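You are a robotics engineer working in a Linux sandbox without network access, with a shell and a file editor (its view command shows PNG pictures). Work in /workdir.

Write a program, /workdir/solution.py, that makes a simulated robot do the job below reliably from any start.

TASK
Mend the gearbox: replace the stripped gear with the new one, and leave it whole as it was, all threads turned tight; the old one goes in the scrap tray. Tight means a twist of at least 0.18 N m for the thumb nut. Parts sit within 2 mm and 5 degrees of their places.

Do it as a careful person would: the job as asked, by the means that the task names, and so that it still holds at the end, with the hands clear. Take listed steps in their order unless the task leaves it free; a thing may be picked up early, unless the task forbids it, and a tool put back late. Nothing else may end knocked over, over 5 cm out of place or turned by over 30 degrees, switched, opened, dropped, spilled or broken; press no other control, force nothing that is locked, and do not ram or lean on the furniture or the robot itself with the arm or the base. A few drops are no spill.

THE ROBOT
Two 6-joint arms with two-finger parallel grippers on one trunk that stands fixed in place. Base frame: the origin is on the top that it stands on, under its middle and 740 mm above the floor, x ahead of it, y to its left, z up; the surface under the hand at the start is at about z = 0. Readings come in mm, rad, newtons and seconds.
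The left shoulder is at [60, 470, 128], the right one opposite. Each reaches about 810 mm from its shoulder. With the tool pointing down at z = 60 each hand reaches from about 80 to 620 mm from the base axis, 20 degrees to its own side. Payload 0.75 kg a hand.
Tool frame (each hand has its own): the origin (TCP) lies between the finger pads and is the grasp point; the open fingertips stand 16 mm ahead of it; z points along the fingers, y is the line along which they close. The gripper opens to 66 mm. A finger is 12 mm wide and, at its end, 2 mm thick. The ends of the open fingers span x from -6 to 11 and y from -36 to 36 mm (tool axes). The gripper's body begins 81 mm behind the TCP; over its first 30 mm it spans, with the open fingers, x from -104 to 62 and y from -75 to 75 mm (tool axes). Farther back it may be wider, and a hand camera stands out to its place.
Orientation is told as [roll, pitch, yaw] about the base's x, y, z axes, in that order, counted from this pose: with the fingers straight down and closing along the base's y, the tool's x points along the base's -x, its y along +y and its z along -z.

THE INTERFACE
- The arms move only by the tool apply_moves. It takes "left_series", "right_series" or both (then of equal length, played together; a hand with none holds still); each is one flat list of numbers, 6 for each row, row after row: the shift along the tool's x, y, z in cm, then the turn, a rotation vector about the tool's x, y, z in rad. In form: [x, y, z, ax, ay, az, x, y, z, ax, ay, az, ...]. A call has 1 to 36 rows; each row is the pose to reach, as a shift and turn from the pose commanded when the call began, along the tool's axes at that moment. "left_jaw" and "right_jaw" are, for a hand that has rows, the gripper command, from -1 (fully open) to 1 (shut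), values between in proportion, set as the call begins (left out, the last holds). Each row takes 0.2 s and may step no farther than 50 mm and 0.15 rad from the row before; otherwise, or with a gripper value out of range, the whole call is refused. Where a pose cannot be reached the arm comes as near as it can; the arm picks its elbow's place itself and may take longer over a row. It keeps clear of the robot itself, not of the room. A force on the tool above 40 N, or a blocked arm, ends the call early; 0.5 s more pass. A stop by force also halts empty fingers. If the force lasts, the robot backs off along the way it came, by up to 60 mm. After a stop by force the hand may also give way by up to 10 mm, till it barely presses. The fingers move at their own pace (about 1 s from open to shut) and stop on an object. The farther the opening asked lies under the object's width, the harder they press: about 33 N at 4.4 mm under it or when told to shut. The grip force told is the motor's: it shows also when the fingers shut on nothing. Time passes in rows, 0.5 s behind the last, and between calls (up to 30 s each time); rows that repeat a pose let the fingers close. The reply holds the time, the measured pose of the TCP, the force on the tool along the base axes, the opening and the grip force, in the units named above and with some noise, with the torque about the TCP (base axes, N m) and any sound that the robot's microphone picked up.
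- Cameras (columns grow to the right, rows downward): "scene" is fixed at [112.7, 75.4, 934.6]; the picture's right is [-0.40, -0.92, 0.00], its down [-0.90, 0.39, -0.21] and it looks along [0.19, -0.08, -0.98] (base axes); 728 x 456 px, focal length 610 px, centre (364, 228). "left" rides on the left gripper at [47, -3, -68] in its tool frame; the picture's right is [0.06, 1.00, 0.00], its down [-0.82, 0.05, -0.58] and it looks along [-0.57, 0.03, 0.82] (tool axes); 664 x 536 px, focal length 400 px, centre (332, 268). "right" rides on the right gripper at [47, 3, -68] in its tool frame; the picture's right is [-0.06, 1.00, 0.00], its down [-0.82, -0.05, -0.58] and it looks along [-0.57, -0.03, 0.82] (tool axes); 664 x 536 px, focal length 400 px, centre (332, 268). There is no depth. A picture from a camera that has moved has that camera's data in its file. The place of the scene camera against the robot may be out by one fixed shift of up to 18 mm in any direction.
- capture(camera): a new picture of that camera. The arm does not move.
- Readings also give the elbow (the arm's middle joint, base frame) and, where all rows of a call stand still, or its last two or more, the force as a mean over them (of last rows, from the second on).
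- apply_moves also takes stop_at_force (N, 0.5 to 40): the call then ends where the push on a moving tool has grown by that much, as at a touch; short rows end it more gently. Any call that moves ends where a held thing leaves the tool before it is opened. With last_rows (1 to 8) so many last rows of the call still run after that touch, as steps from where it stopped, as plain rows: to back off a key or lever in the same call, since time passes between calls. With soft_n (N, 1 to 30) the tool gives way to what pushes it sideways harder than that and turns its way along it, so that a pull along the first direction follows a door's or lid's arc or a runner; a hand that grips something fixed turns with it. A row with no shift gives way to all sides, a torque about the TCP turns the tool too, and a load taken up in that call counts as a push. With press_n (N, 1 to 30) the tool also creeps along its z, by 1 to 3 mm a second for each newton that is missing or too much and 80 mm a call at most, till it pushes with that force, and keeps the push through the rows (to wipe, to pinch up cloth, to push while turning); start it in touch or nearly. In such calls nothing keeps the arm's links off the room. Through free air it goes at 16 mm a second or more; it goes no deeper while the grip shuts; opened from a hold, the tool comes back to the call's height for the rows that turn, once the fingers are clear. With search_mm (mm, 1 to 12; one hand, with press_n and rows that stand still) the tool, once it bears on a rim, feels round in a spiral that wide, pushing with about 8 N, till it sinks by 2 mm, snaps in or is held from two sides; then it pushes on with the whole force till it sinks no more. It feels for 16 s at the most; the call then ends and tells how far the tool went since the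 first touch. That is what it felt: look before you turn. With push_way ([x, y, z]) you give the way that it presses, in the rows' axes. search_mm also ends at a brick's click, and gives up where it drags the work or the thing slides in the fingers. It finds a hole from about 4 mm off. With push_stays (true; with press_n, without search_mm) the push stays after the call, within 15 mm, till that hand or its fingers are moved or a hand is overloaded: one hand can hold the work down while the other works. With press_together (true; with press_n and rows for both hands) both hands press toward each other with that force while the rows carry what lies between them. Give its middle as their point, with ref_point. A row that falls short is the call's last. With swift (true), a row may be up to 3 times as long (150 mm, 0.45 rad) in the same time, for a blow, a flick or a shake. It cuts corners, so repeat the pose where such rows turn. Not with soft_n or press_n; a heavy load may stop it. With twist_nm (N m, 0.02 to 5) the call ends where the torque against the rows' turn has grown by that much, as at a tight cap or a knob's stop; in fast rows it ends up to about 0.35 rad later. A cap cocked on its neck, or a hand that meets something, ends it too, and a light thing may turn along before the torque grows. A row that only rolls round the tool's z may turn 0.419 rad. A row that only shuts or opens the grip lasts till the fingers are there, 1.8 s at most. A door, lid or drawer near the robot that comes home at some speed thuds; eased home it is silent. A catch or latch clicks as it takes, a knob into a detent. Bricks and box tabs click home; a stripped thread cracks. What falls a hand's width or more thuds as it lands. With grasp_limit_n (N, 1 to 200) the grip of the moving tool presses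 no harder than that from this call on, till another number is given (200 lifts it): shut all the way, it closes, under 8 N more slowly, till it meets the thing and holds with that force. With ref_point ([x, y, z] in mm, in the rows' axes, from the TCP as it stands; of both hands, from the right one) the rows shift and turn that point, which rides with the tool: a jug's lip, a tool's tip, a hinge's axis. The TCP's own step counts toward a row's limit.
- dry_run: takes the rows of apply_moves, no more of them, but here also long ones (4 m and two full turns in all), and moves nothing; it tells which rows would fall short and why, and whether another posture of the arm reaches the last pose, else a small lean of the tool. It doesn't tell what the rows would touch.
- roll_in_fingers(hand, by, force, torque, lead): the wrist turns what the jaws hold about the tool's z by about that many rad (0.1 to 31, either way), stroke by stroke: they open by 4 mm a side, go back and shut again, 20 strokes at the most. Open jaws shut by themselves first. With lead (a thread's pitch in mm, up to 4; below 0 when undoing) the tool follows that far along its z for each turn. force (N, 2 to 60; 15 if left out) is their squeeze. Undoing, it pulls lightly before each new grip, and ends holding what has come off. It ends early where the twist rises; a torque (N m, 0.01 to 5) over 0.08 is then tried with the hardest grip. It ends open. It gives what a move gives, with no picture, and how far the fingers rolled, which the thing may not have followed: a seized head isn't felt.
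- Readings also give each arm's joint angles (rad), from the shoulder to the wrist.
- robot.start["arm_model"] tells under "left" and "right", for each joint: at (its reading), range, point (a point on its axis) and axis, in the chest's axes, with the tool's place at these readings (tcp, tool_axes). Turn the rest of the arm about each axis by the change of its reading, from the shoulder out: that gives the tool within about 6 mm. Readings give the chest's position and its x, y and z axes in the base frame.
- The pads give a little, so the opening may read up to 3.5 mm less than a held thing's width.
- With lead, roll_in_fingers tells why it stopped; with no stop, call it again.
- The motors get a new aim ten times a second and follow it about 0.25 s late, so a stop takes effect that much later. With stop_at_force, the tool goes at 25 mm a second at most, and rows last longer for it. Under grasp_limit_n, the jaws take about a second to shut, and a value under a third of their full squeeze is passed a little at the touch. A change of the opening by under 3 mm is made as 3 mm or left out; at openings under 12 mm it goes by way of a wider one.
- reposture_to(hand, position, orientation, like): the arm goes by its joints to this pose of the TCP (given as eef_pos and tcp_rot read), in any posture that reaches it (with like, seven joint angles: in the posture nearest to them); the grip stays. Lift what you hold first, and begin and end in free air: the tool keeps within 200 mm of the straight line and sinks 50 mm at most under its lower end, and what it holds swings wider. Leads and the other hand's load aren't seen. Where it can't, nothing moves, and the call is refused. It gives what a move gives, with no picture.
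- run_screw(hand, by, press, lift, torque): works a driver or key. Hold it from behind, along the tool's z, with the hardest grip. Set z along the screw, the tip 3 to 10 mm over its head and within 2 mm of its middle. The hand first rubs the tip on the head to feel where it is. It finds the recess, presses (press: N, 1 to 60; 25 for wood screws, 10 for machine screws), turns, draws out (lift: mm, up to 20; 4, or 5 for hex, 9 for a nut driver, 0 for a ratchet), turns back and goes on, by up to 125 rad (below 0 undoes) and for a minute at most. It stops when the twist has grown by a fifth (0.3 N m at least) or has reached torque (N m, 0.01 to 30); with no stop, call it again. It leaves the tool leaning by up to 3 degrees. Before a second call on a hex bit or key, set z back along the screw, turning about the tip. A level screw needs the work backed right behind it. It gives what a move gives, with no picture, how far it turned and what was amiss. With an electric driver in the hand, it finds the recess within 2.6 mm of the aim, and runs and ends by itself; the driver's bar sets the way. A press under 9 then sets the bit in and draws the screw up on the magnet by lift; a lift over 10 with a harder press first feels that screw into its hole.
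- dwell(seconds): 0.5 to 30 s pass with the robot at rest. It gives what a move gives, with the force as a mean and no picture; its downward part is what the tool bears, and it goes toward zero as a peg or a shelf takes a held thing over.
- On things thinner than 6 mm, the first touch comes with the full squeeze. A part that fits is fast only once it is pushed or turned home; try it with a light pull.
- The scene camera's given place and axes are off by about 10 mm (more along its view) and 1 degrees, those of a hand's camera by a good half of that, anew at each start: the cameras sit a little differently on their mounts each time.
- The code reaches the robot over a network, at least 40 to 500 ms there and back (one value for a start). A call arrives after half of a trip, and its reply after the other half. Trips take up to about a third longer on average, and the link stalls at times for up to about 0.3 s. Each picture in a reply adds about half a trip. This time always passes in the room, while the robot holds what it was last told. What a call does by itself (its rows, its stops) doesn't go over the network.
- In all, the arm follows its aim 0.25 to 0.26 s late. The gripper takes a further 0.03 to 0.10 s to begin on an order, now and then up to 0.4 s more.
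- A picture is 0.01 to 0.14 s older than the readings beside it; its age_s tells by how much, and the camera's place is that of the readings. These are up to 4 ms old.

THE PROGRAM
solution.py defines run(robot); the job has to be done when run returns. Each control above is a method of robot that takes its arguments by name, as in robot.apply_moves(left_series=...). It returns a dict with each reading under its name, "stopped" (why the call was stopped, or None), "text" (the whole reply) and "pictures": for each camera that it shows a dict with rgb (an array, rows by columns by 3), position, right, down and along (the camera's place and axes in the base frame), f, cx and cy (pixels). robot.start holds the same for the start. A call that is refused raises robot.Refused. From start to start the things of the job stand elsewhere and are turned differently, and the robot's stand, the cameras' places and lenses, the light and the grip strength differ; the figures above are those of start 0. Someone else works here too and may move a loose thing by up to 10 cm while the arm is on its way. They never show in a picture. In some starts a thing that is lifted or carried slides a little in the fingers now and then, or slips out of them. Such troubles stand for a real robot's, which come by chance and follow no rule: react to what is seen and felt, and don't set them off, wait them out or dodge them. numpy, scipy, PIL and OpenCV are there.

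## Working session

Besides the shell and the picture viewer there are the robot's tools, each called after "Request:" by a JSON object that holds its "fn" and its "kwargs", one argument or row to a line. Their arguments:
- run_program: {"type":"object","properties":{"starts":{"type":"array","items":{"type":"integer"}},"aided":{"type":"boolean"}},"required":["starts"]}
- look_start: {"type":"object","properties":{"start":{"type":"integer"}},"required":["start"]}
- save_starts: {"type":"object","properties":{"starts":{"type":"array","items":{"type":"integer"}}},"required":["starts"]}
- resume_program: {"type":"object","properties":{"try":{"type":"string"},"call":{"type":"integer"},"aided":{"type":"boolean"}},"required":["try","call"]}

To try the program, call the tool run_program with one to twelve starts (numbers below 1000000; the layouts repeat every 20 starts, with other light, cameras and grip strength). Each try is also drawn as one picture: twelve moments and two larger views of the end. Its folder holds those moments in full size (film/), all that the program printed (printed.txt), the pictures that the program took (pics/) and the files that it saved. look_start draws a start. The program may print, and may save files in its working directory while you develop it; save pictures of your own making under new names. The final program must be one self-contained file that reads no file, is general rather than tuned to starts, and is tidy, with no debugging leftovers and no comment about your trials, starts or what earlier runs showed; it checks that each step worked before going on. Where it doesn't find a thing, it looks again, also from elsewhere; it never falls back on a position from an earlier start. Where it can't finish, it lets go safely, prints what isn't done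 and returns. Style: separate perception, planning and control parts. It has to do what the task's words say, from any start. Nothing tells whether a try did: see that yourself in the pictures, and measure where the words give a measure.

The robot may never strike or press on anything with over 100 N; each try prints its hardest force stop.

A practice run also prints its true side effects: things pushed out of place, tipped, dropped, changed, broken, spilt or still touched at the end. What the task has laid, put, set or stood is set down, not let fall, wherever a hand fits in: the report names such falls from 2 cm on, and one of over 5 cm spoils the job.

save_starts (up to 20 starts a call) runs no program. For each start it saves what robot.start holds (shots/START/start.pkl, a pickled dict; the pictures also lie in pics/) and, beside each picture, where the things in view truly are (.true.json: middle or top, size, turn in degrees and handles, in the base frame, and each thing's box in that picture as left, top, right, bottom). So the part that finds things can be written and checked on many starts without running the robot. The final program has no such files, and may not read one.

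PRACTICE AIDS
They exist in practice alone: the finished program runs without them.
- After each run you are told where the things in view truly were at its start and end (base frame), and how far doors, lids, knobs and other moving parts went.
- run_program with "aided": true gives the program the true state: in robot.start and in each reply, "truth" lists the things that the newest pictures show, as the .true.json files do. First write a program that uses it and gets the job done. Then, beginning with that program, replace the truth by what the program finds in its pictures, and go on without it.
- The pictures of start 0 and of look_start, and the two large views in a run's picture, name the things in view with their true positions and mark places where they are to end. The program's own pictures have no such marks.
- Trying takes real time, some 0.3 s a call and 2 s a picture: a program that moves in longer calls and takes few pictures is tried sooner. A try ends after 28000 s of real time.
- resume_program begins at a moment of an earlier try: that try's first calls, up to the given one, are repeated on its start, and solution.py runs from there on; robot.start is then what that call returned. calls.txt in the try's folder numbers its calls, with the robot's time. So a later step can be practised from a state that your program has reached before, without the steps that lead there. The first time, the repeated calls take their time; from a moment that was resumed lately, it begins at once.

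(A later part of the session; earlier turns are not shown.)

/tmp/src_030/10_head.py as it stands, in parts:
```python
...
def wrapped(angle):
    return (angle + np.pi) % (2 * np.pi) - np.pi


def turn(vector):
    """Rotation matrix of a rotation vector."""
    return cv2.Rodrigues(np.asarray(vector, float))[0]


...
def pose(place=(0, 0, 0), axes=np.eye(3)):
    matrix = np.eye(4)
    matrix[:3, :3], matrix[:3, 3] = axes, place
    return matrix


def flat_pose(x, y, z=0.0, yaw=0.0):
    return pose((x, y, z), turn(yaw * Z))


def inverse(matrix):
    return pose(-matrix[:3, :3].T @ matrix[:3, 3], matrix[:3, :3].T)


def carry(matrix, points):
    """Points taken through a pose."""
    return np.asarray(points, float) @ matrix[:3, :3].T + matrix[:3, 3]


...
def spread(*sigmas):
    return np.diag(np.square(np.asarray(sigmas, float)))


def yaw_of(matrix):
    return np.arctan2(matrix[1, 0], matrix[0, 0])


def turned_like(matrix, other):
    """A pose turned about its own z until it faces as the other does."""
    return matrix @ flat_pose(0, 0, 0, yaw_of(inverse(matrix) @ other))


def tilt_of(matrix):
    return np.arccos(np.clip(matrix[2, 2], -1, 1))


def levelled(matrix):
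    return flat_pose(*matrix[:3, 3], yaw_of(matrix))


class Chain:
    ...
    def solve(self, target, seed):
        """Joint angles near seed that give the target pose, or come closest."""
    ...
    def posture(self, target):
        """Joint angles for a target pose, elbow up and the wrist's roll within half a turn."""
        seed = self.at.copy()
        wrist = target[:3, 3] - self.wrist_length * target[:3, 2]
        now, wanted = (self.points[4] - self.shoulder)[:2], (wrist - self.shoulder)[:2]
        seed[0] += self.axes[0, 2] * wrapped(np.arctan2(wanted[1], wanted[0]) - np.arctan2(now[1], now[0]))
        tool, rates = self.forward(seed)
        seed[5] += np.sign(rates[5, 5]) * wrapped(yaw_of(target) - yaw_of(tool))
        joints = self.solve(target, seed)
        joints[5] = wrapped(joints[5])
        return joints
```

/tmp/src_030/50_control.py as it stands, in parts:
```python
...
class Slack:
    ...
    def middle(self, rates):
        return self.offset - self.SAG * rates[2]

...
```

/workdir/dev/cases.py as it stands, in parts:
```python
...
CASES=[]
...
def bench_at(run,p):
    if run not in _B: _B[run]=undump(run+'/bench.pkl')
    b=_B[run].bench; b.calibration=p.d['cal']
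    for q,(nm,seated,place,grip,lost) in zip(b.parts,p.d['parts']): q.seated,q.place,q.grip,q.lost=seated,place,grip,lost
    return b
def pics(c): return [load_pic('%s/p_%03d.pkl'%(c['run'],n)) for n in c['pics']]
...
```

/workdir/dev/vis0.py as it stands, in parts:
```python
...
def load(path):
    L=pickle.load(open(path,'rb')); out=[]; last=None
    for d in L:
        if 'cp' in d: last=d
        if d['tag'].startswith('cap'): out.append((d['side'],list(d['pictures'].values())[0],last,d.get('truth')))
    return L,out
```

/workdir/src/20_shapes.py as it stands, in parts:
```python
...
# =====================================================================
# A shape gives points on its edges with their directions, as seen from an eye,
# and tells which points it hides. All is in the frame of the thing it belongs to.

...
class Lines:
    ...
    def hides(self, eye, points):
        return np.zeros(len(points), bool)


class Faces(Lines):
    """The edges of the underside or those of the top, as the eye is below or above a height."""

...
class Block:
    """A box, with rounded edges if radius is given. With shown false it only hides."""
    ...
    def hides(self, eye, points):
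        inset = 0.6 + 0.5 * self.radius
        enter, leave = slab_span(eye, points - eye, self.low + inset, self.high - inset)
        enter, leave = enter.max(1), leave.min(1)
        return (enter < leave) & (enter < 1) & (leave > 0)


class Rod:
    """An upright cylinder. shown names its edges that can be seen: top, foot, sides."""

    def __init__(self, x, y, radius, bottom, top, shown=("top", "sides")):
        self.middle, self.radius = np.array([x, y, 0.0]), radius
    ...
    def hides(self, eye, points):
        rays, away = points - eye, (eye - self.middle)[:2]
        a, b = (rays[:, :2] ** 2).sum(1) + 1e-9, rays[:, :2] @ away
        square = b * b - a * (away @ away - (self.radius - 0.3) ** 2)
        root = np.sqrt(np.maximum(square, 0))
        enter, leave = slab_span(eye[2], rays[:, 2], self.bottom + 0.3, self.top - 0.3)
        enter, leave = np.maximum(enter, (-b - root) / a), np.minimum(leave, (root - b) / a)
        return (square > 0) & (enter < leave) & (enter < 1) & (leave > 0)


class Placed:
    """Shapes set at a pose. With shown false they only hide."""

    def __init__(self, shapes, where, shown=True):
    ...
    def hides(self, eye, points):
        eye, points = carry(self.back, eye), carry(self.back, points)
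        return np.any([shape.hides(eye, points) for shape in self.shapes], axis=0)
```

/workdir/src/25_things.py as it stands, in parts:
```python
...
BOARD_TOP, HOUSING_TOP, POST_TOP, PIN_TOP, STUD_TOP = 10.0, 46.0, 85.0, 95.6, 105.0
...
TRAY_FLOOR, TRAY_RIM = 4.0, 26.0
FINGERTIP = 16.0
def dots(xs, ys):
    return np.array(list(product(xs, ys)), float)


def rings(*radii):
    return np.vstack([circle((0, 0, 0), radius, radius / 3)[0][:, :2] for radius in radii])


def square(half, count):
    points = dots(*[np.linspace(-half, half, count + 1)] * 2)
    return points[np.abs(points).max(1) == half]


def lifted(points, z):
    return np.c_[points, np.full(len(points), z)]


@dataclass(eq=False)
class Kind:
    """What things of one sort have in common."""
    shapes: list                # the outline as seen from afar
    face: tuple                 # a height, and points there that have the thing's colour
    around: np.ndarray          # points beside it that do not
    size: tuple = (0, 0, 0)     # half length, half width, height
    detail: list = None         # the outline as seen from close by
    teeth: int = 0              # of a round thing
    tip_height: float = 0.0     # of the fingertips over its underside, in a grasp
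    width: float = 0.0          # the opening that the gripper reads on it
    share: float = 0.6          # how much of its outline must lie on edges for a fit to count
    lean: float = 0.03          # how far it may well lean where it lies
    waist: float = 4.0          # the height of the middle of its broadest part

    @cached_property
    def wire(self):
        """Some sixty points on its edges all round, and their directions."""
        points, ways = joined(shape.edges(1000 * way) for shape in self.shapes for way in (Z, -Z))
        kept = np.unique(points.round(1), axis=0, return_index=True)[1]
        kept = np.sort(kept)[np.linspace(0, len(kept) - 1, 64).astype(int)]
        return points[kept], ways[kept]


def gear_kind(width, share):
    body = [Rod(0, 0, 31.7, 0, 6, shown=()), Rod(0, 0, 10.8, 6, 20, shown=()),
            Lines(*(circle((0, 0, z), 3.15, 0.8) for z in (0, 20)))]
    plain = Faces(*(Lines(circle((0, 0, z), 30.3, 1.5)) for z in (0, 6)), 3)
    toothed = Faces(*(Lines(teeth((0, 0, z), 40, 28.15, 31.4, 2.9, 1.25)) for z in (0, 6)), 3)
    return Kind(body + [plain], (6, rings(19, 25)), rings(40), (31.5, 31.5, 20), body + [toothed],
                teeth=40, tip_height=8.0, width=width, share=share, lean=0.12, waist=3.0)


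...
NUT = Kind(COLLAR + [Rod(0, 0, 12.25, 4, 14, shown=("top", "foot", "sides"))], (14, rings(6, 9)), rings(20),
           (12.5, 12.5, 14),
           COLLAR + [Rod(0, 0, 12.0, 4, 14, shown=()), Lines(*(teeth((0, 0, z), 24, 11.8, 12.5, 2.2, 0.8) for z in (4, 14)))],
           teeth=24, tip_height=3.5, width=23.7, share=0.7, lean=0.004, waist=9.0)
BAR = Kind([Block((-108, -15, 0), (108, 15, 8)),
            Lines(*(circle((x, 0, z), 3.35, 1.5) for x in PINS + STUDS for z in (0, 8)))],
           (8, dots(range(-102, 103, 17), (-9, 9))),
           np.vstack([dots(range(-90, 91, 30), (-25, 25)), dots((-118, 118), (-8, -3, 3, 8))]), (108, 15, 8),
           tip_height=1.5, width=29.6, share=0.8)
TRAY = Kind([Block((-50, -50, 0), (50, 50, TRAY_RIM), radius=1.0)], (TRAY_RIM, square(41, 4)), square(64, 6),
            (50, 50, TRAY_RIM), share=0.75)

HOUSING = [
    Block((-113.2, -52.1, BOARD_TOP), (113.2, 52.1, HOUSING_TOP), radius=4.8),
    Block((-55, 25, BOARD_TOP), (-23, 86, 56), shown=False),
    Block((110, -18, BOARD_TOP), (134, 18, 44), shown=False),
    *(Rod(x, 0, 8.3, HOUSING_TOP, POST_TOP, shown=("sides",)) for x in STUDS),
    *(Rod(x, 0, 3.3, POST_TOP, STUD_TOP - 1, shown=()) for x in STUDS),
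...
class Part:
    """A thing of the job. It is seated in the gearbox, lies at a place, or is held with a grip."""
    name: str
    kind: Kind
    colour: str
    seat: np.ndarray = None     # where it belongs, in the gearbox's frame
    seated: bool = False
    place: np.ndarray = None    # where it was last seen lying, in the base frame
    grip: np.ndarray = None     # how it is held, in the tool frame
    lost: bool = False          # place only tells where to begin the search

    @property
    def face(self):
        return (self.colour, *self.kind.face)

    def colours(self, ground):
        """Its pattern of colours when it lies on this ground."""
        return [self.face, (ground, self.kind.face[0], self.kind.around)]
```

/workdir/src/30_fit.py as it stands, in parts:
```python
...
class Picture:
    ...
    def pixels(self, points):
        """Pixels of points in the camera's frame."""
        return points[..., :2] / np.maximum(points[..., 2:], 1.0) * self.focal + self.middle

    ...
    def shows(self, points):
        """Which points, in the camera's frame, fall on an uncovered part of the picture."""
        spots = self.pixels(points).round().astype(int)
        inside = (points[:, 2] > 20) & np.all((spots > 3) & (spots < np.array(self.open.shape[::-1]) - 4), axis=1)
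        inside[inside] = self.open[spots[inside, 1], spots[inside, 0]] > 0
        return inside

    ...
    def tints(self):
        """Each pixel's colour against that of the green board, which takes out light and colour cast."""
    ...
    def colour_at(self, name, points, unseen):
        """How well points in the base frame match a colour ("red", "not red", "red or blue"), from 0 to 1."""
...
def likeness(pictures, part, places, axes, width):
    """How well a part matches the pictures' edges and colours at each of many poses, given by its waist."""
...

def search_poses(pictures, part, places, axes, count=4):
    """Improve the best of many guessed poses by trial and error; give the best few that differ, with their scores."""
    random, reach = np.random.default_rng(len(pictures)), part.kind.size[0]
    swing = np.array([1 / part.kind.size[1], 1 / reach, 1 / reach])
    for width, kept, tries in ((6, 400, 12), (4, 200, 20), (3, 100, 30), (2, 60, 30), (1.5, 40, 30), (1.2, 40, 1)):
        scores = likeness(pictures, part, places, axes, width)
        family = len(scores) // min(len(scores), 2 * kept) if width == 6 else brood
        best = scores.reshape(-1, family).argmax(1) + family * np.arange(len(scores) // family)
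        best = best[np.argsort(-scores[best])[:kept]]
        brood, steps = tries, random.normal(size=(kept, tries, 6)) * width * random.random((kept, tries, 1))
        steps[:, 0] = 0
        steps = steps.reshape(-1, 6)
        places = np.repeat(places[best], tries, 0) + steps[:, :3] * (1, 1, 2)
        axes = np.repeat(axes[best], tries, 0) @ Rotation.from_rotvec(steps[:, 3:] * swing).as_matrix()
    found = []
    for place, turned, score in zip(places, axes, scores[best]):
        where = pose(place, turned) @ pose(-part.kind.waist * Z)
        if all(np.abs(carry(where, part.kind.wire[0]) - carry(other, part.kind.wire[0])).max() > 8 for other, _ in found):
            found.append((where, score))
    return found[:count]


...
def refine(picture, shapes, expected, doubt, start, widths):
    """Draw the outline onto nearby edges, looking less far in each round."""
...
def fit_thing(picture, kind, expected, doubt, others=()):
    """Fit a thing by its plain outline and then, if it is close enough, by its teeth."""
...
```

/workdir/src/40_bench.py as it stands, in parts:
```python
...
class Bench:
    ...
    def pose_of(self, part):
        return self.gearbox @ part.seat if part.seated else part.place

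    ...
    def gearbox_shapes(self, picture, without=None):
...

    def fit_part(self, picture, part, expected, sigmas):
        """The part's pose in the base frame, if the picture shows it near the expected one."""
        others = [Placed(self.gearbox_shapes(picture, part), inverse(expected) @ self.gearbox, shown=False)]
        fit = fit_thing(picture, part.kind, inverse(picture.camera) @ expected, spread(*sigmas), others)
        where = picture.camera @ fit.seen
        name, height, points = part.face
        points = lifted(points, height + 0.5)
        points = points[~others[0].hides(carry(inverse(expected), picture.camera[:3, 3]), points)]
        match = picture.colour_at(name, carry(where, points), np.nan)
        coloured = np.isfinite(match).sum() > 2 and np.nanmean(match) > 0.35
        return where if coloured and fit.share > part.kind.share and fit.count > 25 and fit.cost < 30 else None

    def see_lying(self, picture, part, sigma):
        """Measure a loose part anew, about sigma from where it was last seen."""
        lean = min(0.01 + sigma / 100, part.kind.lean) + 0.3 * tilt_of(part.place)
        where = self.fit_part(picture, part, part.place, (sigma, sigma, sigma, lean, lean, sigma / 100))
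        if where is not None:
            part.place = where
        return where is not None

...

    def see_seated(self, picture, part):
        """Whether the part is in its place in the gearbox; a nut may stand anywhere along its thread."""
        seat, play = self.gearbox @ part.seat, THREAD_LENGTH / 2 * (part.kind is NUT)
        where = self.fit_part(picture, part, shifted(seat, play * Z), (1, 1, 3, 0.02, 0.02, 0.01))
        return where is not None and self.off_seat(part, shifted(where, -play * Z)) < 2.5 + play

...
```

```bash
cd /workdir; cat dev/z1.py dev/z3.py dev/cases.py dev/drops.py dev/trace.py dev/b.sh
```

```text
exec(open('/workdir/dev/cases.py').read())
from multiprocessing import Pool
def guesses(b,pictures,part,near,reach,count=24000):
    random=np.random.default_rng(1)
    places=near[:3,3]*(1,1,0)+np.c_[random.normal(0,reach,(20*count,2))*random.random((20*count,1))**.5,random.uniform(2,112,20*count)]
    local=np.abs(carry(inverse(b.gearbox),places))[:,:2]
    places[np.any(local>np.array([113,52])+0.5*part.kind.size[0]+10,axis=1),2]*=0.35
    m=np.array([p.colour_at(part.colour,places+(4,4,0),np.nan) for p in pictures]); seen=np.isfinite(m)
    w=np.nansum(m,0)/(seen.sum(0)+.3)
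    places=places[random.choice(len(places),count,p=(w**3+1e-9)/(w**3+1e-9).sum())]
    if part.kind.teeth: rot=random.normal(size=(count,3))*(1,1,0)*random.random((count,1))
    else: rot=random.normal(size=(count,3))*(.9,.3,0)*random.random((count,1))
    axes=Rotation.from_euler('z',(yaw_of(near)+random.normal(0,.6,count)*random.random(count))[:,None]).as_matrix()@Rotation.from_rotvec(rot).as_matrix()
    return places,axes
def one(c):
    P=pics(c); b=bench_at(c['run'],P[0]); part=[q for q in b.parts if q.name==c['part']][0]; t0=time.time()
    F=search_poses(P[:3],part,*guesses(b,P[:3],part,c['drop'],90))
    t=c['truth']; o=''
    for w,s in F[:3]: o+=' | %.2f d%3.0f t%3.0f'%(s,np.linalg.norm(carry(w,part.kind.size[2]/2*Z)-t['centre']),np.degrees(tilt_of(w)))
    return '%s %-9s t%3d%s %.0fs'%(c['id'],c['part'][:9],t['tilt'],o,time.time()-t0)
if __name__=='__main__':
    cv2.setNumThreads(1)
    with Pool(4) as pool:
        for l in pool.imap(one,[c for c in CASES if len(sys.argv)<2 or any(a in c['id']+c['part'] for a in sys.argv[1:])]): print(l)
exec(open('/workdir/dev/cases.py').read())
from multiprocessing import Pool
CW=30
R=pickle.load(open('/workdir/dev/rough.pkl','rb'))
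def contrast(picture,part,where,others):
    kind=part.kind
    if not kind.teeth: return 0
    dark=np.vstack([lifted(rings(1.8),z) for z in (0,kind.size[2])]+([lifted(rings(6.3),2)] if kind is NUT else []))
    light=np.vstack([lifted(rings(4.7),z) for z in (0,kind.size[2])])
    seen=inverse(picture.camera)@where; eye=inverse(seen)[:3,3]; v=[]
    for p in (light,dark):
        p=p[picture.shows(carry(seen,p))&~np.any([s.hides(eye,p) for s in kind.shapes+others],axis=0)]
        if not len(p): return 0
        c,r=picture.pixels(carry(seen,p)).round().astype(int).T; v.append(picture.tints[r,c,2])
    return np.clip(np.median(v[0])-v[1],0,.5).mean()*2
def follow(b,pictures,part,where,lean):
    kind=part.kind; doubt=spread(4,4,4,lean,lean,.05); out=[]
    for k,picture in enumerate(pictures+pictures):
        others=[Placed(b.gearbox_shapes(picture,part),inverse(where)@b.gearbox,shown=False)]
        seen=inverse(picture.camera)@where
        if k<len(pictures): fit=refine(picture,kind.shapes+others,seen,doubt,seen,(8,5.5,4,2.5,1.5) if k==0 else (4,2.5,1.5))
        else: fit=fit_thing(picture,kind,seen,doubt,others)
        where,doubt=picture.camera@fit.seen,fit.doubt+spread(.8,.8,.8,lean/10,lean/10,.02); out.append(fit); fit.con=contrast(picture,part,where,others)
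    out=out[len(pictures):]
    return sum(f.count*(f.share-.55)-f.cost+CW*f.con for f in out)-(10 if lean>.1 else 0),where,out
def starts(part,guess):
    w=part.kind.waist*Z; mid=carry(guess,w); A=[(guess[:3,:3],.2),(levelled(guess)[:3,:3],.01)]
    if part.kind.teeth: A+=[(a@turn(np.pi*X),l) for a,l in A]
    if part.kind is BAR: A+=[(guess[:3,:3]@turn(r*X),.2) for r in (-.4,.4,-.8,.8,1.4)]
    if part.kind is NUT: A+=[(turn(k*np.pi/6*Z)@turn(np.pi/2*X),.2) for k in range(12)]
    return [(pose(mid,a)@pose(-w),l) for a,l in A]
def one(c):
    P=pics(c); b=bench_at(c['run'],P[0]); part=[q for q in b.parts if q.name==c['part']][0]; t=c['truth']; t0=time.time()
    G=[g for g,s in R[c['id']] if np.linalg.norm(g[:3,3]-t['centre'])<25]
    if not G: return c['id']+' none'
    use=P[-2:] if part.kind.teeth else P[:3]
    F=sorted((follow(b,use,part,*s) for s in starts(part,G[0])),key=lambda r:-r[0]); o=''; shown=[]
    for m,w,fits in F:
        if all(w[:3,2]@s<.8 for s in shown) and len(shown)<2:
            shown.append(w[:3,2]); o+=' | %3.0f s%.2f k%.2f d%2.0f t%3.0f'%(m,np.mean([f.share for f in fits]),np.mean([f.con for f in fits]),np.linalg.norm(carry(w,part.kind.size[2]/2*Z)-t['centre']),np.degrees(tilt_of(w)))
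    return '%s %-9s t%3d%s %s'%(c['id'],c['part'][:9],t['tilt'],o,'BAD' if abs(np.degrees(tilt_of(F[0][1]))-t['tilt'])>6 else '')
if __name__=='__main__':
    cv2.setNumThreads(1)
    with Pool(2) as pool:
        for l in pool.imap(one,[c for c in CASES if len(sys.argv)<2 or any(a in c['id']+c['part'] for a in sys.argv[1:])]): print(l)
exec(open('/workdir/dev/lib.py').read())
CASES=[]
for run in sorted(glob.glob('/workdir/runs/031_*')):
    for c in undump(run+'/cases.pkl'): c['run']=run; c['id']='%s#%d'%(run[-3:],c['pics'][0]); CASES.append(c)
_B={}
def bench_at(run,p):
    if run not in _B: _B[run]=undump(run+'/bench.pkl')
    b=_B[run].bench; b.calibration=p.d['cal']
    for q,(nm,seated,place,grip,lost) in zip(b.parts,p.d['parts']): q.seated,q.place,q.grip,q.lost=seated,place,grip,lost
    return b
def pics(c): return [load_pic('%s/p_%03d.pkl'%(c['run'],n)) for n in c['pics']]
def crop(p,point,half,size=300,img=None):
    u=p.pixels(carry(inverse(p.camera),np.array(point,float))); d=np.linalg.norm(p.camera[:3,3]-point); h=half*p.focal/d
    M=np.array([[size/2/h,0,size/2-u[0]*size/2/h],[0,size/2/h,size/2-u[1]*size/2/h]])
    return cv2.warpAffine(p.rgb if img is None else img,M,(size,size),flags=cv2.INTER_CUBIC)
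def sheet(ims,cols,path):
    ims=list(ims)+[np.zeros_like(ims[0])]*(-len(ims)%cols); save_rgb(path,np.vstack([np.hstack(ims[i:i+cols]) for i in range(0,len(ims),cols)]))
def label(im,t): cv2.putText(im,t,(3,14),0,.45,(255,255,0),1,cv2.LINE_AA); return im

# ---------------------------------------------------------------- dev: let go of the load at a random row, then photograph where it went
import random
_D=dict(at=None)
_send0=Arm._send
def _send2(a,rows,opening=None,**k):
    job=_JOB[0]; moving=np.abs(np.array(rows)[:,:3]).max()>3
    if _D['at'] is not None and a.load and job.held and moving and opening is None:
        if _D['at']<len(rows):
            n=_D['at']; _D['at']=None; w=a.load; part=job.held
            _send0(a,rows[:n+1],**k); a.load=None
            _send0(a,[np.zeros(6)]*2,opening=w+7); _send0(a,[np.zeros(6)]*3,opening=0); a.load=w
            say('DROP',part.name,'from',(inverse(job.bench.gearbox)@a.tool@part.grip)[:3,3].round(0))
            raise Setback('the part slipped out of the fingers')
        _D['at']-=len(rows)
    return _send0(a,rows,opening,**k)
Arm._send=_send2
TN={'left nut':'thumb nut','right nut':'thumb nut','bar':'bridge bar'}
def true_part(robot,part):
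    T=[t for t in robot.truth if t['name']==TN.get(part.name,part.name)]
    if part.kind is NUT:
        job=_JOB[0]; other=[n for n in job.bench.nuts if n is not part][0]; o=job.bench.pose_of(other)
        if o is not None and not other.lost: T=[t for t in T if np.linalg.norm(np.array(t['centre'][:2])-o[:2,3])>18 or abs(t['centre'][2]-o[2,3]-7)>12]
    return min(T,key=lambda t:np.linalg.norm(np.array(t['centre'][:2])-part.place[:2,3])) if T else None

# ---------------------------------------------------------------- dev tracing (writes trace.txt; stdout stays short)
import traceback
_T=open('trace.txt','w'); _R=[None]
def say(*a):
    _T.write('#%d t%.0f '%(_R[0].n,_R[0].last.get('t',0))+' '.join(str(x) for x in a)+'\n'); _T.flush()
def _short(x):
    if isinstance(x,Part): return x.name
    if isinstance(x,np.ndarray) and x.shape==(4,4): return str(x[:3,3].round(1))
    if isinstance(x,(float,np.floating)): return '%.2f'%x
    if isinstance(x,(str,bool,int,np.bool_)) or x is None: return str(x)
    return ''
def _wrap(cls,name,before=False,after=True):
    f=getattr(cls,name)
    def g(s,*a,**k):
        if before: say('>',name,*map(_short,a))
        try: r=f(s,*a,**k)
        except Setback as e:
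            if not getattr(e,'said',0): say('!!',name,e); e.said=1
            raise
        if after: say(' ',name,*map(_short,a),'=',*(map(_short,r) if isinstance(r,tuple) else [_short(r)]),*_LAST); _LAST.clear()
        return r
    setattr(cls,name,g)
_LAST=[]
def _fitwrap(name):
    f=globals()[name]
    def g(p,shapes,expected,doubt,*a):
        n=len(_LAST); fit=f(p,shapes,expected,doubt,*a); d=change_between(expected,fit.seen); del _LAST[n:]
        _LAST.append('[%.2f n%d c%.0f d(%.1f %.1f %.1f|%.1f %.1f)]'%(fit.share,fit.count,fit.cost,*d[:3],*np.degrees(d[3:5]))); return fit
    globals()[name]=g
_fitwrap('fit_shapes'); _fitwrap('fit_thing')
for _n in ('see_gearbox','fit_part','find_lying','see_fingers'): _wrap(Bench,_n)
for _n in ('pick_up','lay_aside','lay_in_tray','fit_on','unscrew','screw_down','find','find_gearbox','recover','let_go'): _wrap(Job if _n=='recover' else Hands,_n,True,False)
for _n in ('regrip','tighten'): _wrap(Hands,_n)
for _n in ('choose_grasp','choose_spot'): _wrap(Planner,_n)
_roll=Arm.roll
def _roll2(a,angle,*r,**k):
    b=a.roll_angle; ok=_roll(a,angle,*r,**k)
    if abs(angle)<.1: _T.write(' %.2f/%.2f'%(a.roll_angle,a.twist))
    elif k: say('  roll %.2f -> %.2f'%(b,a.roll_angle),ok,'twist %.2f'%a.twist)
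    return ok
Arm.roll=_roll2
_look=Arm.look
def _look2(a):
    p=_look(a); job=_JOB[0]; n=a.robot.n
    dump('p_%03d.pkl'%n,dict(middle=p.middle,f=p.focal,camera=p.camera,tool=a.tool,opening=a.opening,box=job.bench.gearbox,side=a.side,joints=a.joints,truth=a.robot.truth,png=_PN[0],cal=a.calibration,parts=[(q.name,q.seated,q.place,q.grip,q.lost) for q in job.bench.parts]))
    cv2.imwrite('i_%03d.jpg'%n,p.rgb[...,::-1],[cv2.IMWRITE_JPEG_QUALITY,97])
    return p
Arm.look=_look2; _PN=[0]; _JOB=[None]
_settle=Arm.settle
def _settle2(a,t,*r,**k):
    n=a.robot.n; _settle(a,t,*r,**k); say('  settle',a.robot.n-n,'%.2f'%a.miss(t),'stretch %.0f'%a.chain.stretch(t))
Arm.settle=_settle2
_persist=Job.persist
def _persist2(job,step,*a,**k):
    job.at=[i for i,(n,s,g) in enumerate(job.steps()) if s==step and g==a][0]; job.arm.wait(1)
    dump('ck_%d.pkl'%_R[0].n,job); say('== STEP',job.at,step.__name__,*map(_short,a),'CK')
    return _persist(job,step,*a,**k)
Job.persist=_persist2
def _report(job):
    for side in SIDES:
        try: job.look_at(side,job.bench.gearbox[:3,3],330)
        except Exception as e: print('report',e)
    job.rest()
def run(robot):
    t0=time.time()
    if RESUME:
        robot=_R[0]=Spy(robot,RESUME[1]); job=_JOB[0]=undump('/workdir/runs/%s/ck_%d.pkl'%RESUME,robot); first=job.at
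    else:
        robot=_R[0]=Spy(robot); job=_JOB[0]=Job(robot); first=0
    try:
        for name,step,a in list(job.steps())[first:LAST_STEP+1]:
            try: job.persist(step,*a)
            except Setback: print('Not done:',name); break
        else:
            if LAST_STEP<99: job.at=LAST_STEP+1; job.arm.wait(1); dump('ck_%d.pkl'%robot.n,job); say('== END CK')
        job.rest()
    except Exception: print(traceback.format_exc()[-700:])
    print('real %.0f s'%(time.time()-t0))
#!/bin/sh
# dev/b.sh [folder call [last step]] : traced build
if [ -n "$1" ] && [ "$1" != - ]; then R="('$1',$2)"; else R=None; fi
echo "RESUME=$R; LAST_STEP=${3:-99}" > /tmp/opts.py
python3 /workdir/dev/build.py /tmp/opts.py /workdir/dev/trace.py
```

```bash
cd /workdir; cp -r src dev/old/src_031
python3 - <<'E'
import re
def sub(path, old, new, n=1):
    s=open(path).read(); assert s.count(old)>=1, (path, old); assert n!=1 or s.count(old)==1, (path, old, s.count(old)); open(path,'w').write(s.replace(old,new))
# ---- head
sub('src/10_head.py','''    """A pose turned about its own z until it faces as the other does."""
    return matrix @ flat_pose(0, 0, 0, yaw_of(inverse(matrix) @ other))''','''    """A pose turned about its own z until its y points as nearly as can be along the other's."""
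    x, y, _ = other[:3, 1] @ matrix[:3, :3]
    return matrix @ flat_pose(0, 0, 0, np.arctan2(-x, y))''')
sub('src/10_head.py','''        """Joint angles for a target pose, elbow up and the wrist's roll within half a turn."""''','''        """Joint angles for a target pose: elbow up, the forearm rolled least, the wrist's roll within half a turn."""''')
sub('src/10_head.py','''        joints[5] = wrapped(joints[5])
''','''        if np.cos(joints[3]) < 0:
            joints = self.solve(target, joints * (1, 1, 1, 1, -1, 1) + (0, 0, 0, np.pi, 0, np.pi))
        joints[3:] = wrapped(joints[3:])
''')
# ---- shapes
sub('src/20_shapes.py','''# A shape gives points on its edges with their directions, as seen from an eye,
# and tells which points it hides. All is in the frame of the thing it belongs to.''','''# A shape gives points on its edges with their directions, as seen from an eye. It tells which
# points it hides, and how far points are outside it. All is in the frame of the thing it belongs to.''')
sub('src/20_shapes.py','''        return np.zeros(len(points), bool)
''','''        return np.zeros(len(points), bool)

    def gaps(self, points):
        return np.full(len(points), np.inf)
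''')
sub('src/20_shapes.py','''        return (enter < leave) & (enter < 1) & (leave > 0)


class Rod''','''        return (enter < leave) & (enter < 1) & (leave > 0)

    def gaps(self, points):
        return np.maximum(self.low - points, points - self.high).max(1)


class Rod''')
sub('src/20_shapes.py','''        return (square > 0) & (enter < leave) & (enter < 1) & (leave > 0)
''','''        return (square > 0) & (enter < leave) & (enter < 1) & (leave > 0)

    def gaps(self, points):
        x, y, z = (points - self.middle).T
        return np.maximum(np.hypot(x, y) - self.radius, np.maximum(self.bottom - z, z - self.top))
''')
sub('src/20_shapes.py','''        return np.any([shape.hides(eye, points) for shape in self.shapes], axis=0)
''','''        return np.any([shape.hides(eye, points) for shape in self.shapes], axis=0)

    def gaps(self, points):
        points = carry(self.back, points)
        return np.min([shape.gaps(points) for shape in self.shapes], axis=0)
''')
E
python3 - <<'E'
exec(open('/workdir/dev/lib.py').read())
s=pickle.load(open('/workdir/shots/0/start.pkl','rb')); print(s['arm_model']['left']['range'], s['arm_model']['right']['axis'],s['arm_model']['left']['axis'])
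E
cat dev/lib.py | head -40; cat dev/t4.py; cat dev/harness.py; cat dev/x20.py
```

```text
[[-3.05433, 3.05433], [-1.81514, 1.22173], [0.0, 0.0], [0.03491, 3.10669], [-3.05433, 3.05433], [-1.8326, 2.19911], [-3.05433, 3.05433]] [[0.0, 0.0, 1.0], [-0.7816, 0.6238, 0.0], [0.0, 0.0, 0.0], [-0.7816, 0.6238, 0.0], [0.6208, 0.7779, 0.0978], [-0.7817, 0.6237, 0.0009], [-0.0139, -0.016, -0.9998]] [[0.0, 0.0, -1.0], [0.7741, 0.633, 0.0], [0.0, 0.0, 0.0], [0.7741, 0.633, 0.0], [-0.6312, 0.7719, -0.076], [0.7742, 0.633, -0.0008], [0.014, -0.0158, 0.9998]]
"""dev: load src/*.py into one namespace"""
import glob, sys
import numpy as np
np.set_printoptions(precision=2, suppress=True, linewidth=160)
for _f in sorted(glob.glob('/workdir/src/*.py')):
    exec(compile(open(_f).read(), _f, 'exec'))
exec(open('/workdir/dev/overlay.py').read())
exec(open('/workdir/dev/harness.py').read())
def load_pic(path):
    d=undump(path); p=Picture.__new__(Picture); p.rgb=d['rgb'] if 'rgb' in d else np.ascontiguousarray(cv2.imread(path.replace('/p_','/i_').replace('.pkl','.jpg'))[...,::-1]); p.side,p.joints=d.get('side'),d.get('joints'); p.focal=d['f']; p.middle=d['middle']; p.camera=d['camera']
    p.tones=cv2.GaussianBlur(np.sqrt(p.rgb.astype(np.float32)/255),(0,0),0.7); p.open=np.ones(p.rgb.shape[:2],np.uint8)
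    p.cover_fingers(inverse(d['tool'])@d['camera'],d['opening']); p.d=d; return p
exec(open('/workdir/dev/lib.py').read())
import time
def plan(path,verbose):
    job=undump(path); b=job.bench; pl=job.planner; out=[]; worst=[0]
    if b.levels.shape[0]<len(b.XS): b.levels=np.vstack([b.levels[:1]]*10+[b.levels])
    pl.relay,pl.reserved=flat_pose(150,0),{}; t=time.time(); pl.reserve_room(); out.append('%.1fs'%(time.time()-t))
    def step(q,goal=None,depth=0):
        side,grip,nxt=pl.choose_grasp(q,goal); direct=not nxt; c,tool=pl.tool_at_part(side,q,grip); o='%s:%s'%(q.name.split()[0][:3]+'N'*(q.kind is NUT),side[0].upper())
        l=tilt_of(tool@pose(axes=TOOL_DOWN)); o+=('~%.2f'%l if l>.02 else '')+('!%.0f'%c if c>2 else '')
        near=b.pose_of(q); q.seated=False; q.grip=grip; q.place=None
        if goal is None or not direct:
            spot,tool=pl.choose_spot(side,q,grip,near,nxt); q.place=tool@grip; o+='>(%.0f,%.0f%s)'%(spot[0,3],spot[1,3],'t'*int(spot[2,3]==0))
        else:
            c=goal(side,q,grip)[0]; o+='>!%.0f'%c if c>2 else ''; q.seated=q is not b.old
        q.grip=None; out.append(o)
        if not direct:
            if depth>1: raise Setback('loop')
            step(q,goal,depth+1)
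    try:
        for q in (*b.nuts,b.bar,b.red,b.blue): step(q)
        step(b.old,pl.tool_at_tray)
        for q in (b.new,b.blue,b.red,b.bar,*b.nuts): step(q,pl.tool_at_seat)
    except Setback as e: out.append('FAIL %s'%e)
    print(path.split('/')[1][-3:],' '.join(out))
for d in sys.argv[1:]:
    cks=sorted(glob.glob(d+'/ck_*.pkl'),key=lambda f:int(f.split('_')[-1][:-4])); plan(cks[1],0)

# ---------------------------------------------------------------- dev harness
import pickle, sys, os, time
np.set_printoptions(precision=2, suppress=True, linewidth=170)
exec(open('/workdir/dev/overlay.py').read())
class Spy:
    """counts calls, logs replies"""
    def __init__(s, robot, n=0):
        s._r=robot; s.start=robot.start; s.Refused=robot.Refused; s.n=n; s.log=open('replies.txt','w'); s.truth=robot.start.get('truth'); s.last=robot.start
    def __getattr__(s, name):
        f=getattr(s._r,name)
        def call(**kw):
            s.n+=1
            short={k:(v if not k.endswith('series') else '%d rows last %s'%(len(v)//6,v[-6:])) for k,v in kw.items()}
            s.log.write('#%d %s %s\n'%(s.n,name,short))
            try: r=f(**kw)
            except Exception as e:
                s.log.write('REFUSED %s\n'%e); s.n-=REFUSED_UNCOUNTED; raise
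            if name!='capture':
                s.last=r if 'left_eef_pos' in r else s.last
                side=kw.get('hand') or ('left' if 'left_series' in kw else 'right')
                other='right_' if side=='left' else 'left_'
                s.log.write('   '+' | '.join(l for l in r['text'].split('\n') if not l.startswith((other,'chest',side+'_elbow')) and 'joints allow' not in l).replace(side+'_','')+'\n')
            s.log.flush()
            if r.get('truth'): s.truth=r['truth']
            return r
        return call
REFUSED_UNCOUNTED=0
def truth_of(robot,name): return [t for t in robot.truth if t['name']==name]
def extra(reply):
    return [l for l in reply['text'].split('\n') if not l.startswith(('left_','right_','chest','t:')) and 'joints allow' not in l]
class _P(pickle.Pickler):
    def persistent_id(s,o):
        if isinstance(o,Spy): return 'robot'
        if isinstance(o,Kind): return 'G'+[k for k in ('PINION_GEAR','HUB_GEAR','WORN_GEAR','NUT','BAR','TRAY') if globals()[k] is o][0]
        if isinstance(o,type) and globals().get(o.__name__) is o and o.__module__==Arm.__module__: return 'G'+o.__name__
        if callable(o) and getattr(o,'__module__',None)==Arm.__module__ and globals().get(getattr(o,'__name__',''),None) is o: return 'G'+o.__name__
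def dump(path,obj):
    with open(path,'wb') as f: _P(f).dump(obj)
def undump(path,robot=None):
    class U(pickle.Unpickler):
        def persistent_load(s,k): return robot if k=='robot' else globals()[k[1:]]
    o=U(open(path,'rb')).load()
    if hasattr(o,'bench'):
        for q in o.bench.parts: q.kind=WORN_GEAR if 'strip' in q.name else min((PINION_GEAR,HUB_GEAR,NUT,BAR,TRAY),key=lambda k:abs(k.width-q.kind.width))
    return o
def checkpoint(robot,obj,label=''):
    dump('ck_%d.pkl'%robot.n,obj); print('CK',robot.n,label)

def run(robot):
    t0=time.time(); robot=_R[0]=Spy(robot); job=_JOB[0]=Job(robot); b=job.bench
    rnd=random.Random(int(abs(robot.start['left_eef_pos'][0]*1000+robot.start['right_eef_pos'][1]*77)))
    cases=[]
    def study(part):
        drop=part.place.copy(); ns=[]; t=None; pics=[]
        for tw in (0,1.5,-1.5):
            pt=np.r_[drop[:2,3],30]; pics.append(job.look_at(job.planner.nearest_side(pt),pt,260,tw)); ns.append(robot.n); t=t or true_part(robot,part)
        if t is None:
            for pt,d,tw in job.search_points(drop[:3,3])[3:]:
                pics.append(job.look_at(job.planner.nearest_side(pt),pt,d,tw)); ns.append(robot.n); t=true_part(robot,part)
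                if t: break
        if t and t['centre'][2]>-20:
            pt=np.array(t['centre'])
            for tw in (0.7,-0.9): pics.append(job.look_at(job.planner.nearest_side(pt),pt,150,tw)); ns.append(robot.n)
        rel=lambda p: carry(inverse(b.gearbox),p).round(0)
        cases.append(dict(part=part.name,drop=drop,pics=ns,truth=t)); dump('cases.pkl',cases)
        say('CASE',part.name,rel(drop[:3,3]),'->',t and (rel(t['centre']),t.get('tilt'),t['size']),ns)
        if t is None or t.get('tilt',0)>20: return False
        if b.over_gearbox(pose(t['centre'])):
            if b.see_seated(b.aim_picture(pics[-1]),part): part.seated,part.place,part.lost=True,None,False; return True
            part.place=flat_pose(*t['centre'][:2],t['centre'][2]-part.kind.size[2]/2,yaw_of(drop))
            part.lost=not b.see_lying(pics[-1],part,5); return not part.lost
        part.place=flat_pose(*t['centre'][:2],10,yaw_of(drop))
        return b.find_lying(pics[-2:],part,30)
    try:
        job.persist(job.survey); dump('bench.pkl',job)
        for part in (*b.nuts,b.bar,b.red,b.blue,b.old,b.new):
            for rep in range(4):
                if time.time()-t0>2100: break
                try:
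                    _D['at']=rnd.randrange(3,40) if rep==0 and part is not b.new else rnd.randrange(5,55)
                    if part.seated: job.take_out(part)
                    else:
                        job.fetch(part); cost,tool=job.planner.tool_at_seat(job.arm.side,part,part.grip)
                        if cost<100:
                            over=lambda h: holding(part,b.gearbox@at_height(part.seat,h),part.grip,tool)
                            job.travel(over(CLEAR_HEIGHT)); job.arm.move(over(109 if part.kind in (BAR,NUT) else 100),8)
                        job.lay_aside(part)
                except Setback as e:
                    job.recover(); _D['at']=None
                    if 'slipped' not in str(e):
                        say('OTHER',e)
                        if part.lost or part.grip is not None: break
                    elif not study(part): break
            _D['at']=None
            if part.grip is not None: job.persist(job.lay_aside,part)
            if part.seated and not part.lost:
                try: job.persist(job.take_out,part,tries=2)
                except Setback: pass
        job.rest()
    except Exception: print(traceback.format_exc()[-500:])
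    print(len(cases),'cases; real %.0f s'%(time.time()-t0))
```

```bash
cd /workdir; cat > /tmp/sub.py <<'E'
def sub(path, old, new, n=1):
    path='/workdir/src/'+path
    s=open(path).read(); assert s.count(old)>=1, (path, old); assert n!=1 or s.count(old)==1, (path, old, s.count(old)); open(path,'w').write(s.replace(old,new))
def between(path, a, b, new):
    path='/workdir/src/'+path
    s=open(path).read(); i=s.index(a); j=s.index(b,i) if b else len(s); open(path,'w').write(s[:i]+new+s[j:])
E
cp /tmp/sub.py dev/sub.py
python3 - <<'E'
exec(open('/tmp/sub.py').read())
# ---- things
sub('25_things.py','''    width: float = 0.0          # the opening that the gripper reads on it
''','''    width: float = 0.0          # the opening that the gripper reads on it, from above
    rim_width: float = 0.0      # and on its broadest part
''')
sub('25_things.py','''    waist: float = 4.0          # the height of the middle of its broadest part
''','''    waist: float = 4.0          # the height of the middle of its broadest part
    walls: list = None          # of a hollow thing
''')
sub('25_things.py','''width=width, share=share, lean=0.12''','''width=width, rim_width=59.0, share=share, lean=0.12''')
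sub('25_things.py','''width=23.7, share=0.7''','''width=23.7, rim_width=23.7, share=0.7''')
sub('25_things.py','''            (50, 50, TRAY_RIM), share=0.75)''','''            (50, 50, TRAY_RIM), share=0.75,
            walls=[Placed([Block((45, -50, 0), (50, 50, TRAY_RIM))], flat_pose(0, 0, 0, k * np.pi / 2)) for k in range(4)])''')
sub('25_things.py','''    lost: bool = False          # place only tells where to begin the search
''','''    lost: bool = False          # place only tells where to begin the search
    astray: bool = False        # it has fallen, or lies in a way that it was not laid
''')
sub('25_things.py','''@dataclass(eq=False)
class Part:''','''def hand_points(width, opening):
    """Points that fill the room which a hand needs round a thing, and the margin that each should keep."""
    fingers = [(x, side * y, FINGERTIP - back) for back in np.arange(0, 96, 4.0) for side in (-1, 1)
               for x in np.linspace(-2 - 0.37 * back, 8 + 0.2 * back, 3 + int(back / 12))
               for y in np.linspace(width / 2, opening / 2 + 2 + 0.43 * back, 3 + int(back / 15))]
    body = [lifted(dots(np.linspace(-104, 62, 15), np.linspace(-75, 75, 14)), -81)]
    body += [lifted(square(1, 10) * (83, 75) - (21, 0), z) for z in range(-96, -200, -15)]
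    body += [lifted(dots(range(30, 67, 9), range(-24, 25, 12)), z) for z in (-60, -72)]
    points = np.vstack([fingers] + body)
    return points, np.where(np.arange(len(points)) < len(fingers), 3.0, 12.0)


@dataclass(eq=False)
class Part:''')
# ---- fit
between('30_fit.py','def search_poses','@dataclass\nclass Fit','''def search_poses(pictures, part, places, axes, random):
    """Improve the best of many guessed poses by trial and error; give those that differ, the best first."""
    swing, tries = 1 / np.array(part.kind.size)[[1, 0, 0]], 30
    for width, kept in ((6, 400), (4, 200), (3, 100), (2, 60), (1.5, 40), (1.2, 40)):
        scores = likeness(pictures, part, places, axes, width).reshape(-1, tries)
        best = np.argsort(-scores.max(1))[:kept]
        scores, best = scores.max(1)[best], best * tries + scores.argmax(1)[best]
        winners, tries = list(zip(places[best], axes[best], scores)), min(30, 4800 // kept)
        steps = random.normal(size=(kept, tries, 6)) * width * random.random((kept, tries, 1))
        steps[:, 0] = 0
        steps = steps.reshape(-1, 6)
        places = np.repeat(places[best], tries, 0) + steps[:, :3] * (1, 1, 2)
        axes = np.repeat(axes[best], tries, 0) @ Rotation.from_rotvec(steps[:, 3:] * swing).as_matrix()
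    found = []
    for place, turned, score in winners:
        if score > 0.16 and all(np.linalg.norm(place - part.kind.middle_of(other)) > 15 for other in found):
            found.append(pose(place, turned) @ pose(-part.kind.waist * Z))
    return found


def bore_contrast(picture, kind, seen, others):
    """How much darker a round part's bore looks than the face about it, from 0 to 1."""
    eye, brightness = inverse(seen)[:3, 3], []
    for radius in (4.7, 1.8):
        points = np.vstack([lifted(rings(radius), z) for z in (0, kind.size[2])])
        hidden = np.any([shape.hides(eye, points) for shape in kind.shapes + others], axis=0)
        points = carry(seen, points[~hidden])
        columns, rows = picture.pixels(points[picture.shows(points)]).round().astype(int).T
        if not len(rows):
            return 0.0
        brightness.append(picture.tints[rows, columns, 2])
    return np.clip(2 * (np.median(brightness[0]) - brightness[1]), 0, 1).mean()


''')
sub('25_things.py','''    @cached_property
    def wire(self):''','''    def middle_of(self, where):
        return carry(where, self.waist * Z)

    @cached_property
    def wire(self):''')
# ---- bench
sub('40_bench.py','''    def fit_part(self, picture, part, expected, sigmas):
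        """The part's pose in the base frame, if the picture shows it near the expected one."""
        others = [Placed(self.gearbox_shapes(picture, part), inverse(expected) @ self.gearbox, shown=False)]
''','''    def screens(self, picture, part, where):
        """The shapes that may hide a part, in its own frame."""
        return [Placed(self.gearbox_shapes(picture, part), inverse(where) @ self.gearbox, shown=False)]

    def solids(self, without):
        """All that a hand has to keep off, in the base frame."""
        return [Placed(HOUSING, self.gearbox)] + [
            Placed(part.kind.walls or part.kind.shapes, self.pose_of(part))
            for part in self.parts if part is not without and part.grip is None and not part.lost]

    def fit_part(self, picture, part, expected, sigmas):
        """The part's pose in the base frame, if the picture shows it near the expected one."""
        others = self.screens(picture, part, expected)
''')
sub('40_bench.py','''+ 0.3 * tilt_of(part.place)
''','''+ min(0.3 * np.sin(tilt_of(part.place)), 0.08)
''')
sub('40_bench.py','''    def see_seated(self''','''    def guess_poses(self, pictures, part, middle, reach):
        """Rough poses near a point, any way up and on top of anything, at which the pictures may show a part."""
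        random, count, kind = np.random.default_rng(int(abs(middle).sum())), 24000, part.kind
        offsets = random.normal(0, reach, (20 * count, 2)) * np.sqrt(random.random((20 * count, 1)))
        places = np.c_[middle[:2] + offsets, random.uniform(2, STUD_TOP + 10, 20 * count)]
        beside = np.abs(carry(inverse(self.gearbox), places))[:, :2] > np.add((123, 62), kind.size[0] / 2)
        places[beside.any(1), 2] *= 0.4
        matches = np.array([picture.colour_at(part.colour, places + (4, 4, 0), np.nan) for picture in pictures])
        weights = (np.nansum(matches, 0) / (np.isfinite(matches).sum(0) + 0.3)) ** 3 + 1e-9
        for twin in self.parts:
            if twin is not part and twin.colour == part.colour and twin.grip is None and not twin.lost:
                weights *= np.linalg.norm(places - twin.kind.middle_of(self.pose_of(twin)), axis=1) > 15
        places = places[random.choice(len(places), count, p=weights / weights.sum())]
        leans = random.normal(size=(count, 3)) * ((1, 1, 0) if kind.teeth else (0.9, 0.3, 0)) * random.random((count, 1))
        yaws = yaw_of(part.place) + random.normal(0, 0.8, (count, 1)) * random.random((count, 1))
        axes = (Rotation.from_rotvec(yaws * Z) * Rotation.from_rotvec(leans)).as_matrix()
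        return search_poses(pictures, part, places, axes, random)

    def weigh_pose(self, pictures, part, where, lean):
        """Fit a part to several pictures in turn; give the fit's merit and the pose."""
        kind, doubt, merit = part.kind, spread(4, 4, 4, lean, lean, 0.05), -5.0 * len(pictures) * (lean > 0.1)
        for count, picture in enumerate(pictures * 2):
            others, seen = self.screens(picture, part, where), inverse(picture.camera) @ where
            if count < len(pictures):
                fit = refine(picture, kind.shapes + others, seen, doubt, seen, (8, 5.5, 4, 2.5, 1.5)[2 * bool(count):])
            else:
                fit = fit_thing(picture, kind, seen, doubt, others)
                merit += fit.count * (fit.share - 0.55) - fit.cost
                merit += 30 * bore_contrast(picture, kind, fit.seen, others) if kind.teeth else 0
            where, doubt = picture.camera @ fit.seen, fit.doubt + spread(0.8, 0.8, 0.8, lean / 10, lean / 10, 0.02)
        return merit, where

    def see_astray(self, pictures, part, guess):
        """Measure a part near a rough pose, trying each way that it may lie."""
        kind = part.kind
        ways = [(guess[:3, :3], 0.2), (levelled(guess)[:3, :3], 0.01)]
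        if kind.teeth:
            ways += [(axes @ turn(np.pi * X), lean) for axes, lean in ways]
        if kind is NUT:
            ways += [(turn(k * np.pi / 6 * Z) @ turn(np.pi / 2 * X), 0.2) for k in range(12)]
        if kind is BAR:
            ways += [(guess[:3, :3] @ turn(roll * X), 0.2) for roll in (-0.8, -0.4, 0.4, 0.8, 1.4)]
        starts = [(pose(kind.middle_of(guess), axes) @ pose(-kind.waist * Z), lean) for axes, lean in ways]
        where = max((self.weigh_pose(pictures, part, *start) for start in starts), key=lambda result: result[0])[1]
        if kind is BAR and where[2, 2] < 0:
            where = where @ pose(kind.size[2] * Z, turn(np.pi * X))
        if sum(self.fit_part(picture, part, where, (1.5, 1.5, 1.5, 0.03, 0.03, 0.02)) is not None for picture in pictures) < 2:
            return False
        part.place, part.lost, part.astray = where, False, True
        return True

    def see_seated(self''')
E
cat > dev/z4.py <<'E'
exec(open('/workdir/dev/cases.py').read())
from multiprocessing import Pool
def one(c):
    P=pics(c); b=bench_at(c['run'],P[0]); part=[q for q in b.parts if q.name==c['part']][0]; t0=time.time(); t=c['truth']
    if t is None: return c['id']+' no truth'
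    G=b.guess_poses(P[:3],part,c['drop'][:3,3],90); o=''; t1=time.time()-t0
    for g in G[:3]:
        d=np.linalg.norm(carry(g,part.kind.size[2]/2*Z)-t['centre']); use=P[-2:]+P[:1] if d<25 and part.kind.teeth else P[:3]
        part.place=c['drop']; ok=b.see_astray(use,part,g); o+=' | d%3.0f '%d
        if ok: o+='ok d%2.0f t%3.0f %s'%(np.linalg.norm(carry(part.place,part.kind.size[2]/2*Z)-t['centre']),np.degrees(tilt_of(part.place)),'BAD' if d>25 or abs(np.degrees(tilt_of(part.place))-t['tilt'])>6 else '')
        elif d<25: o+='MISS'
    return '%s %-9s t%3d%s %.0f/%.0fs'%(c['id'],c['part'][:9],t['tilt'],o,t1,time.time()-t0)
if __name__=='__main__':
    cv2.setNumThreads(1)
    with Pool(2) as pool:
        for l in pool.imap(one,[c for c in CASES if len(sys.argv)<2 or any(a in c['id']+c['part'] for a in sys.argv[1:])]): print(l,flush=True)
E
(OMP_NUM_THREADS=1 OPENBLAS_NUM_THREADS=1 python3 dev/z4.py > /tmp/z4.txt 2>&1 &) ; sleep 45; cat /tmp/z4.txt
```

```text
113#125 left nut  t180 | d  3 ok d 5 t179  4/7s
113#227 right nut t180 | d506  | d408  | d418  4/7s
113#256 bar       t  0 | d  2 ok d 3 t  1  4/6s
113#287 bar       t  0 | d  4 ok d 4 t  1  5/7s
113#317 bar       t  0 | d  4 ok d 3 t  1  4/6s
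113#343 bar       t  0 | d  9 ok d 4 t  1  4/6s
113#388 red gear  t  0 | d  3 ok d 3 t  0  5/7s
113#410 red gear  t  0 | d  4 ok d 3 t  0  5/7s
113#440 red gear  t  0 | d  4 ok d 5 t  0  5/7s
113#474 red gear  t  0 | d  5 ok d 5 t  0  5/7s
113#498 blue gear t  0 | d  3 ok d 4 t  0  5/7s
113#540 blue gear t  0 | d  3 ok d 4 t  0  5/7s
```

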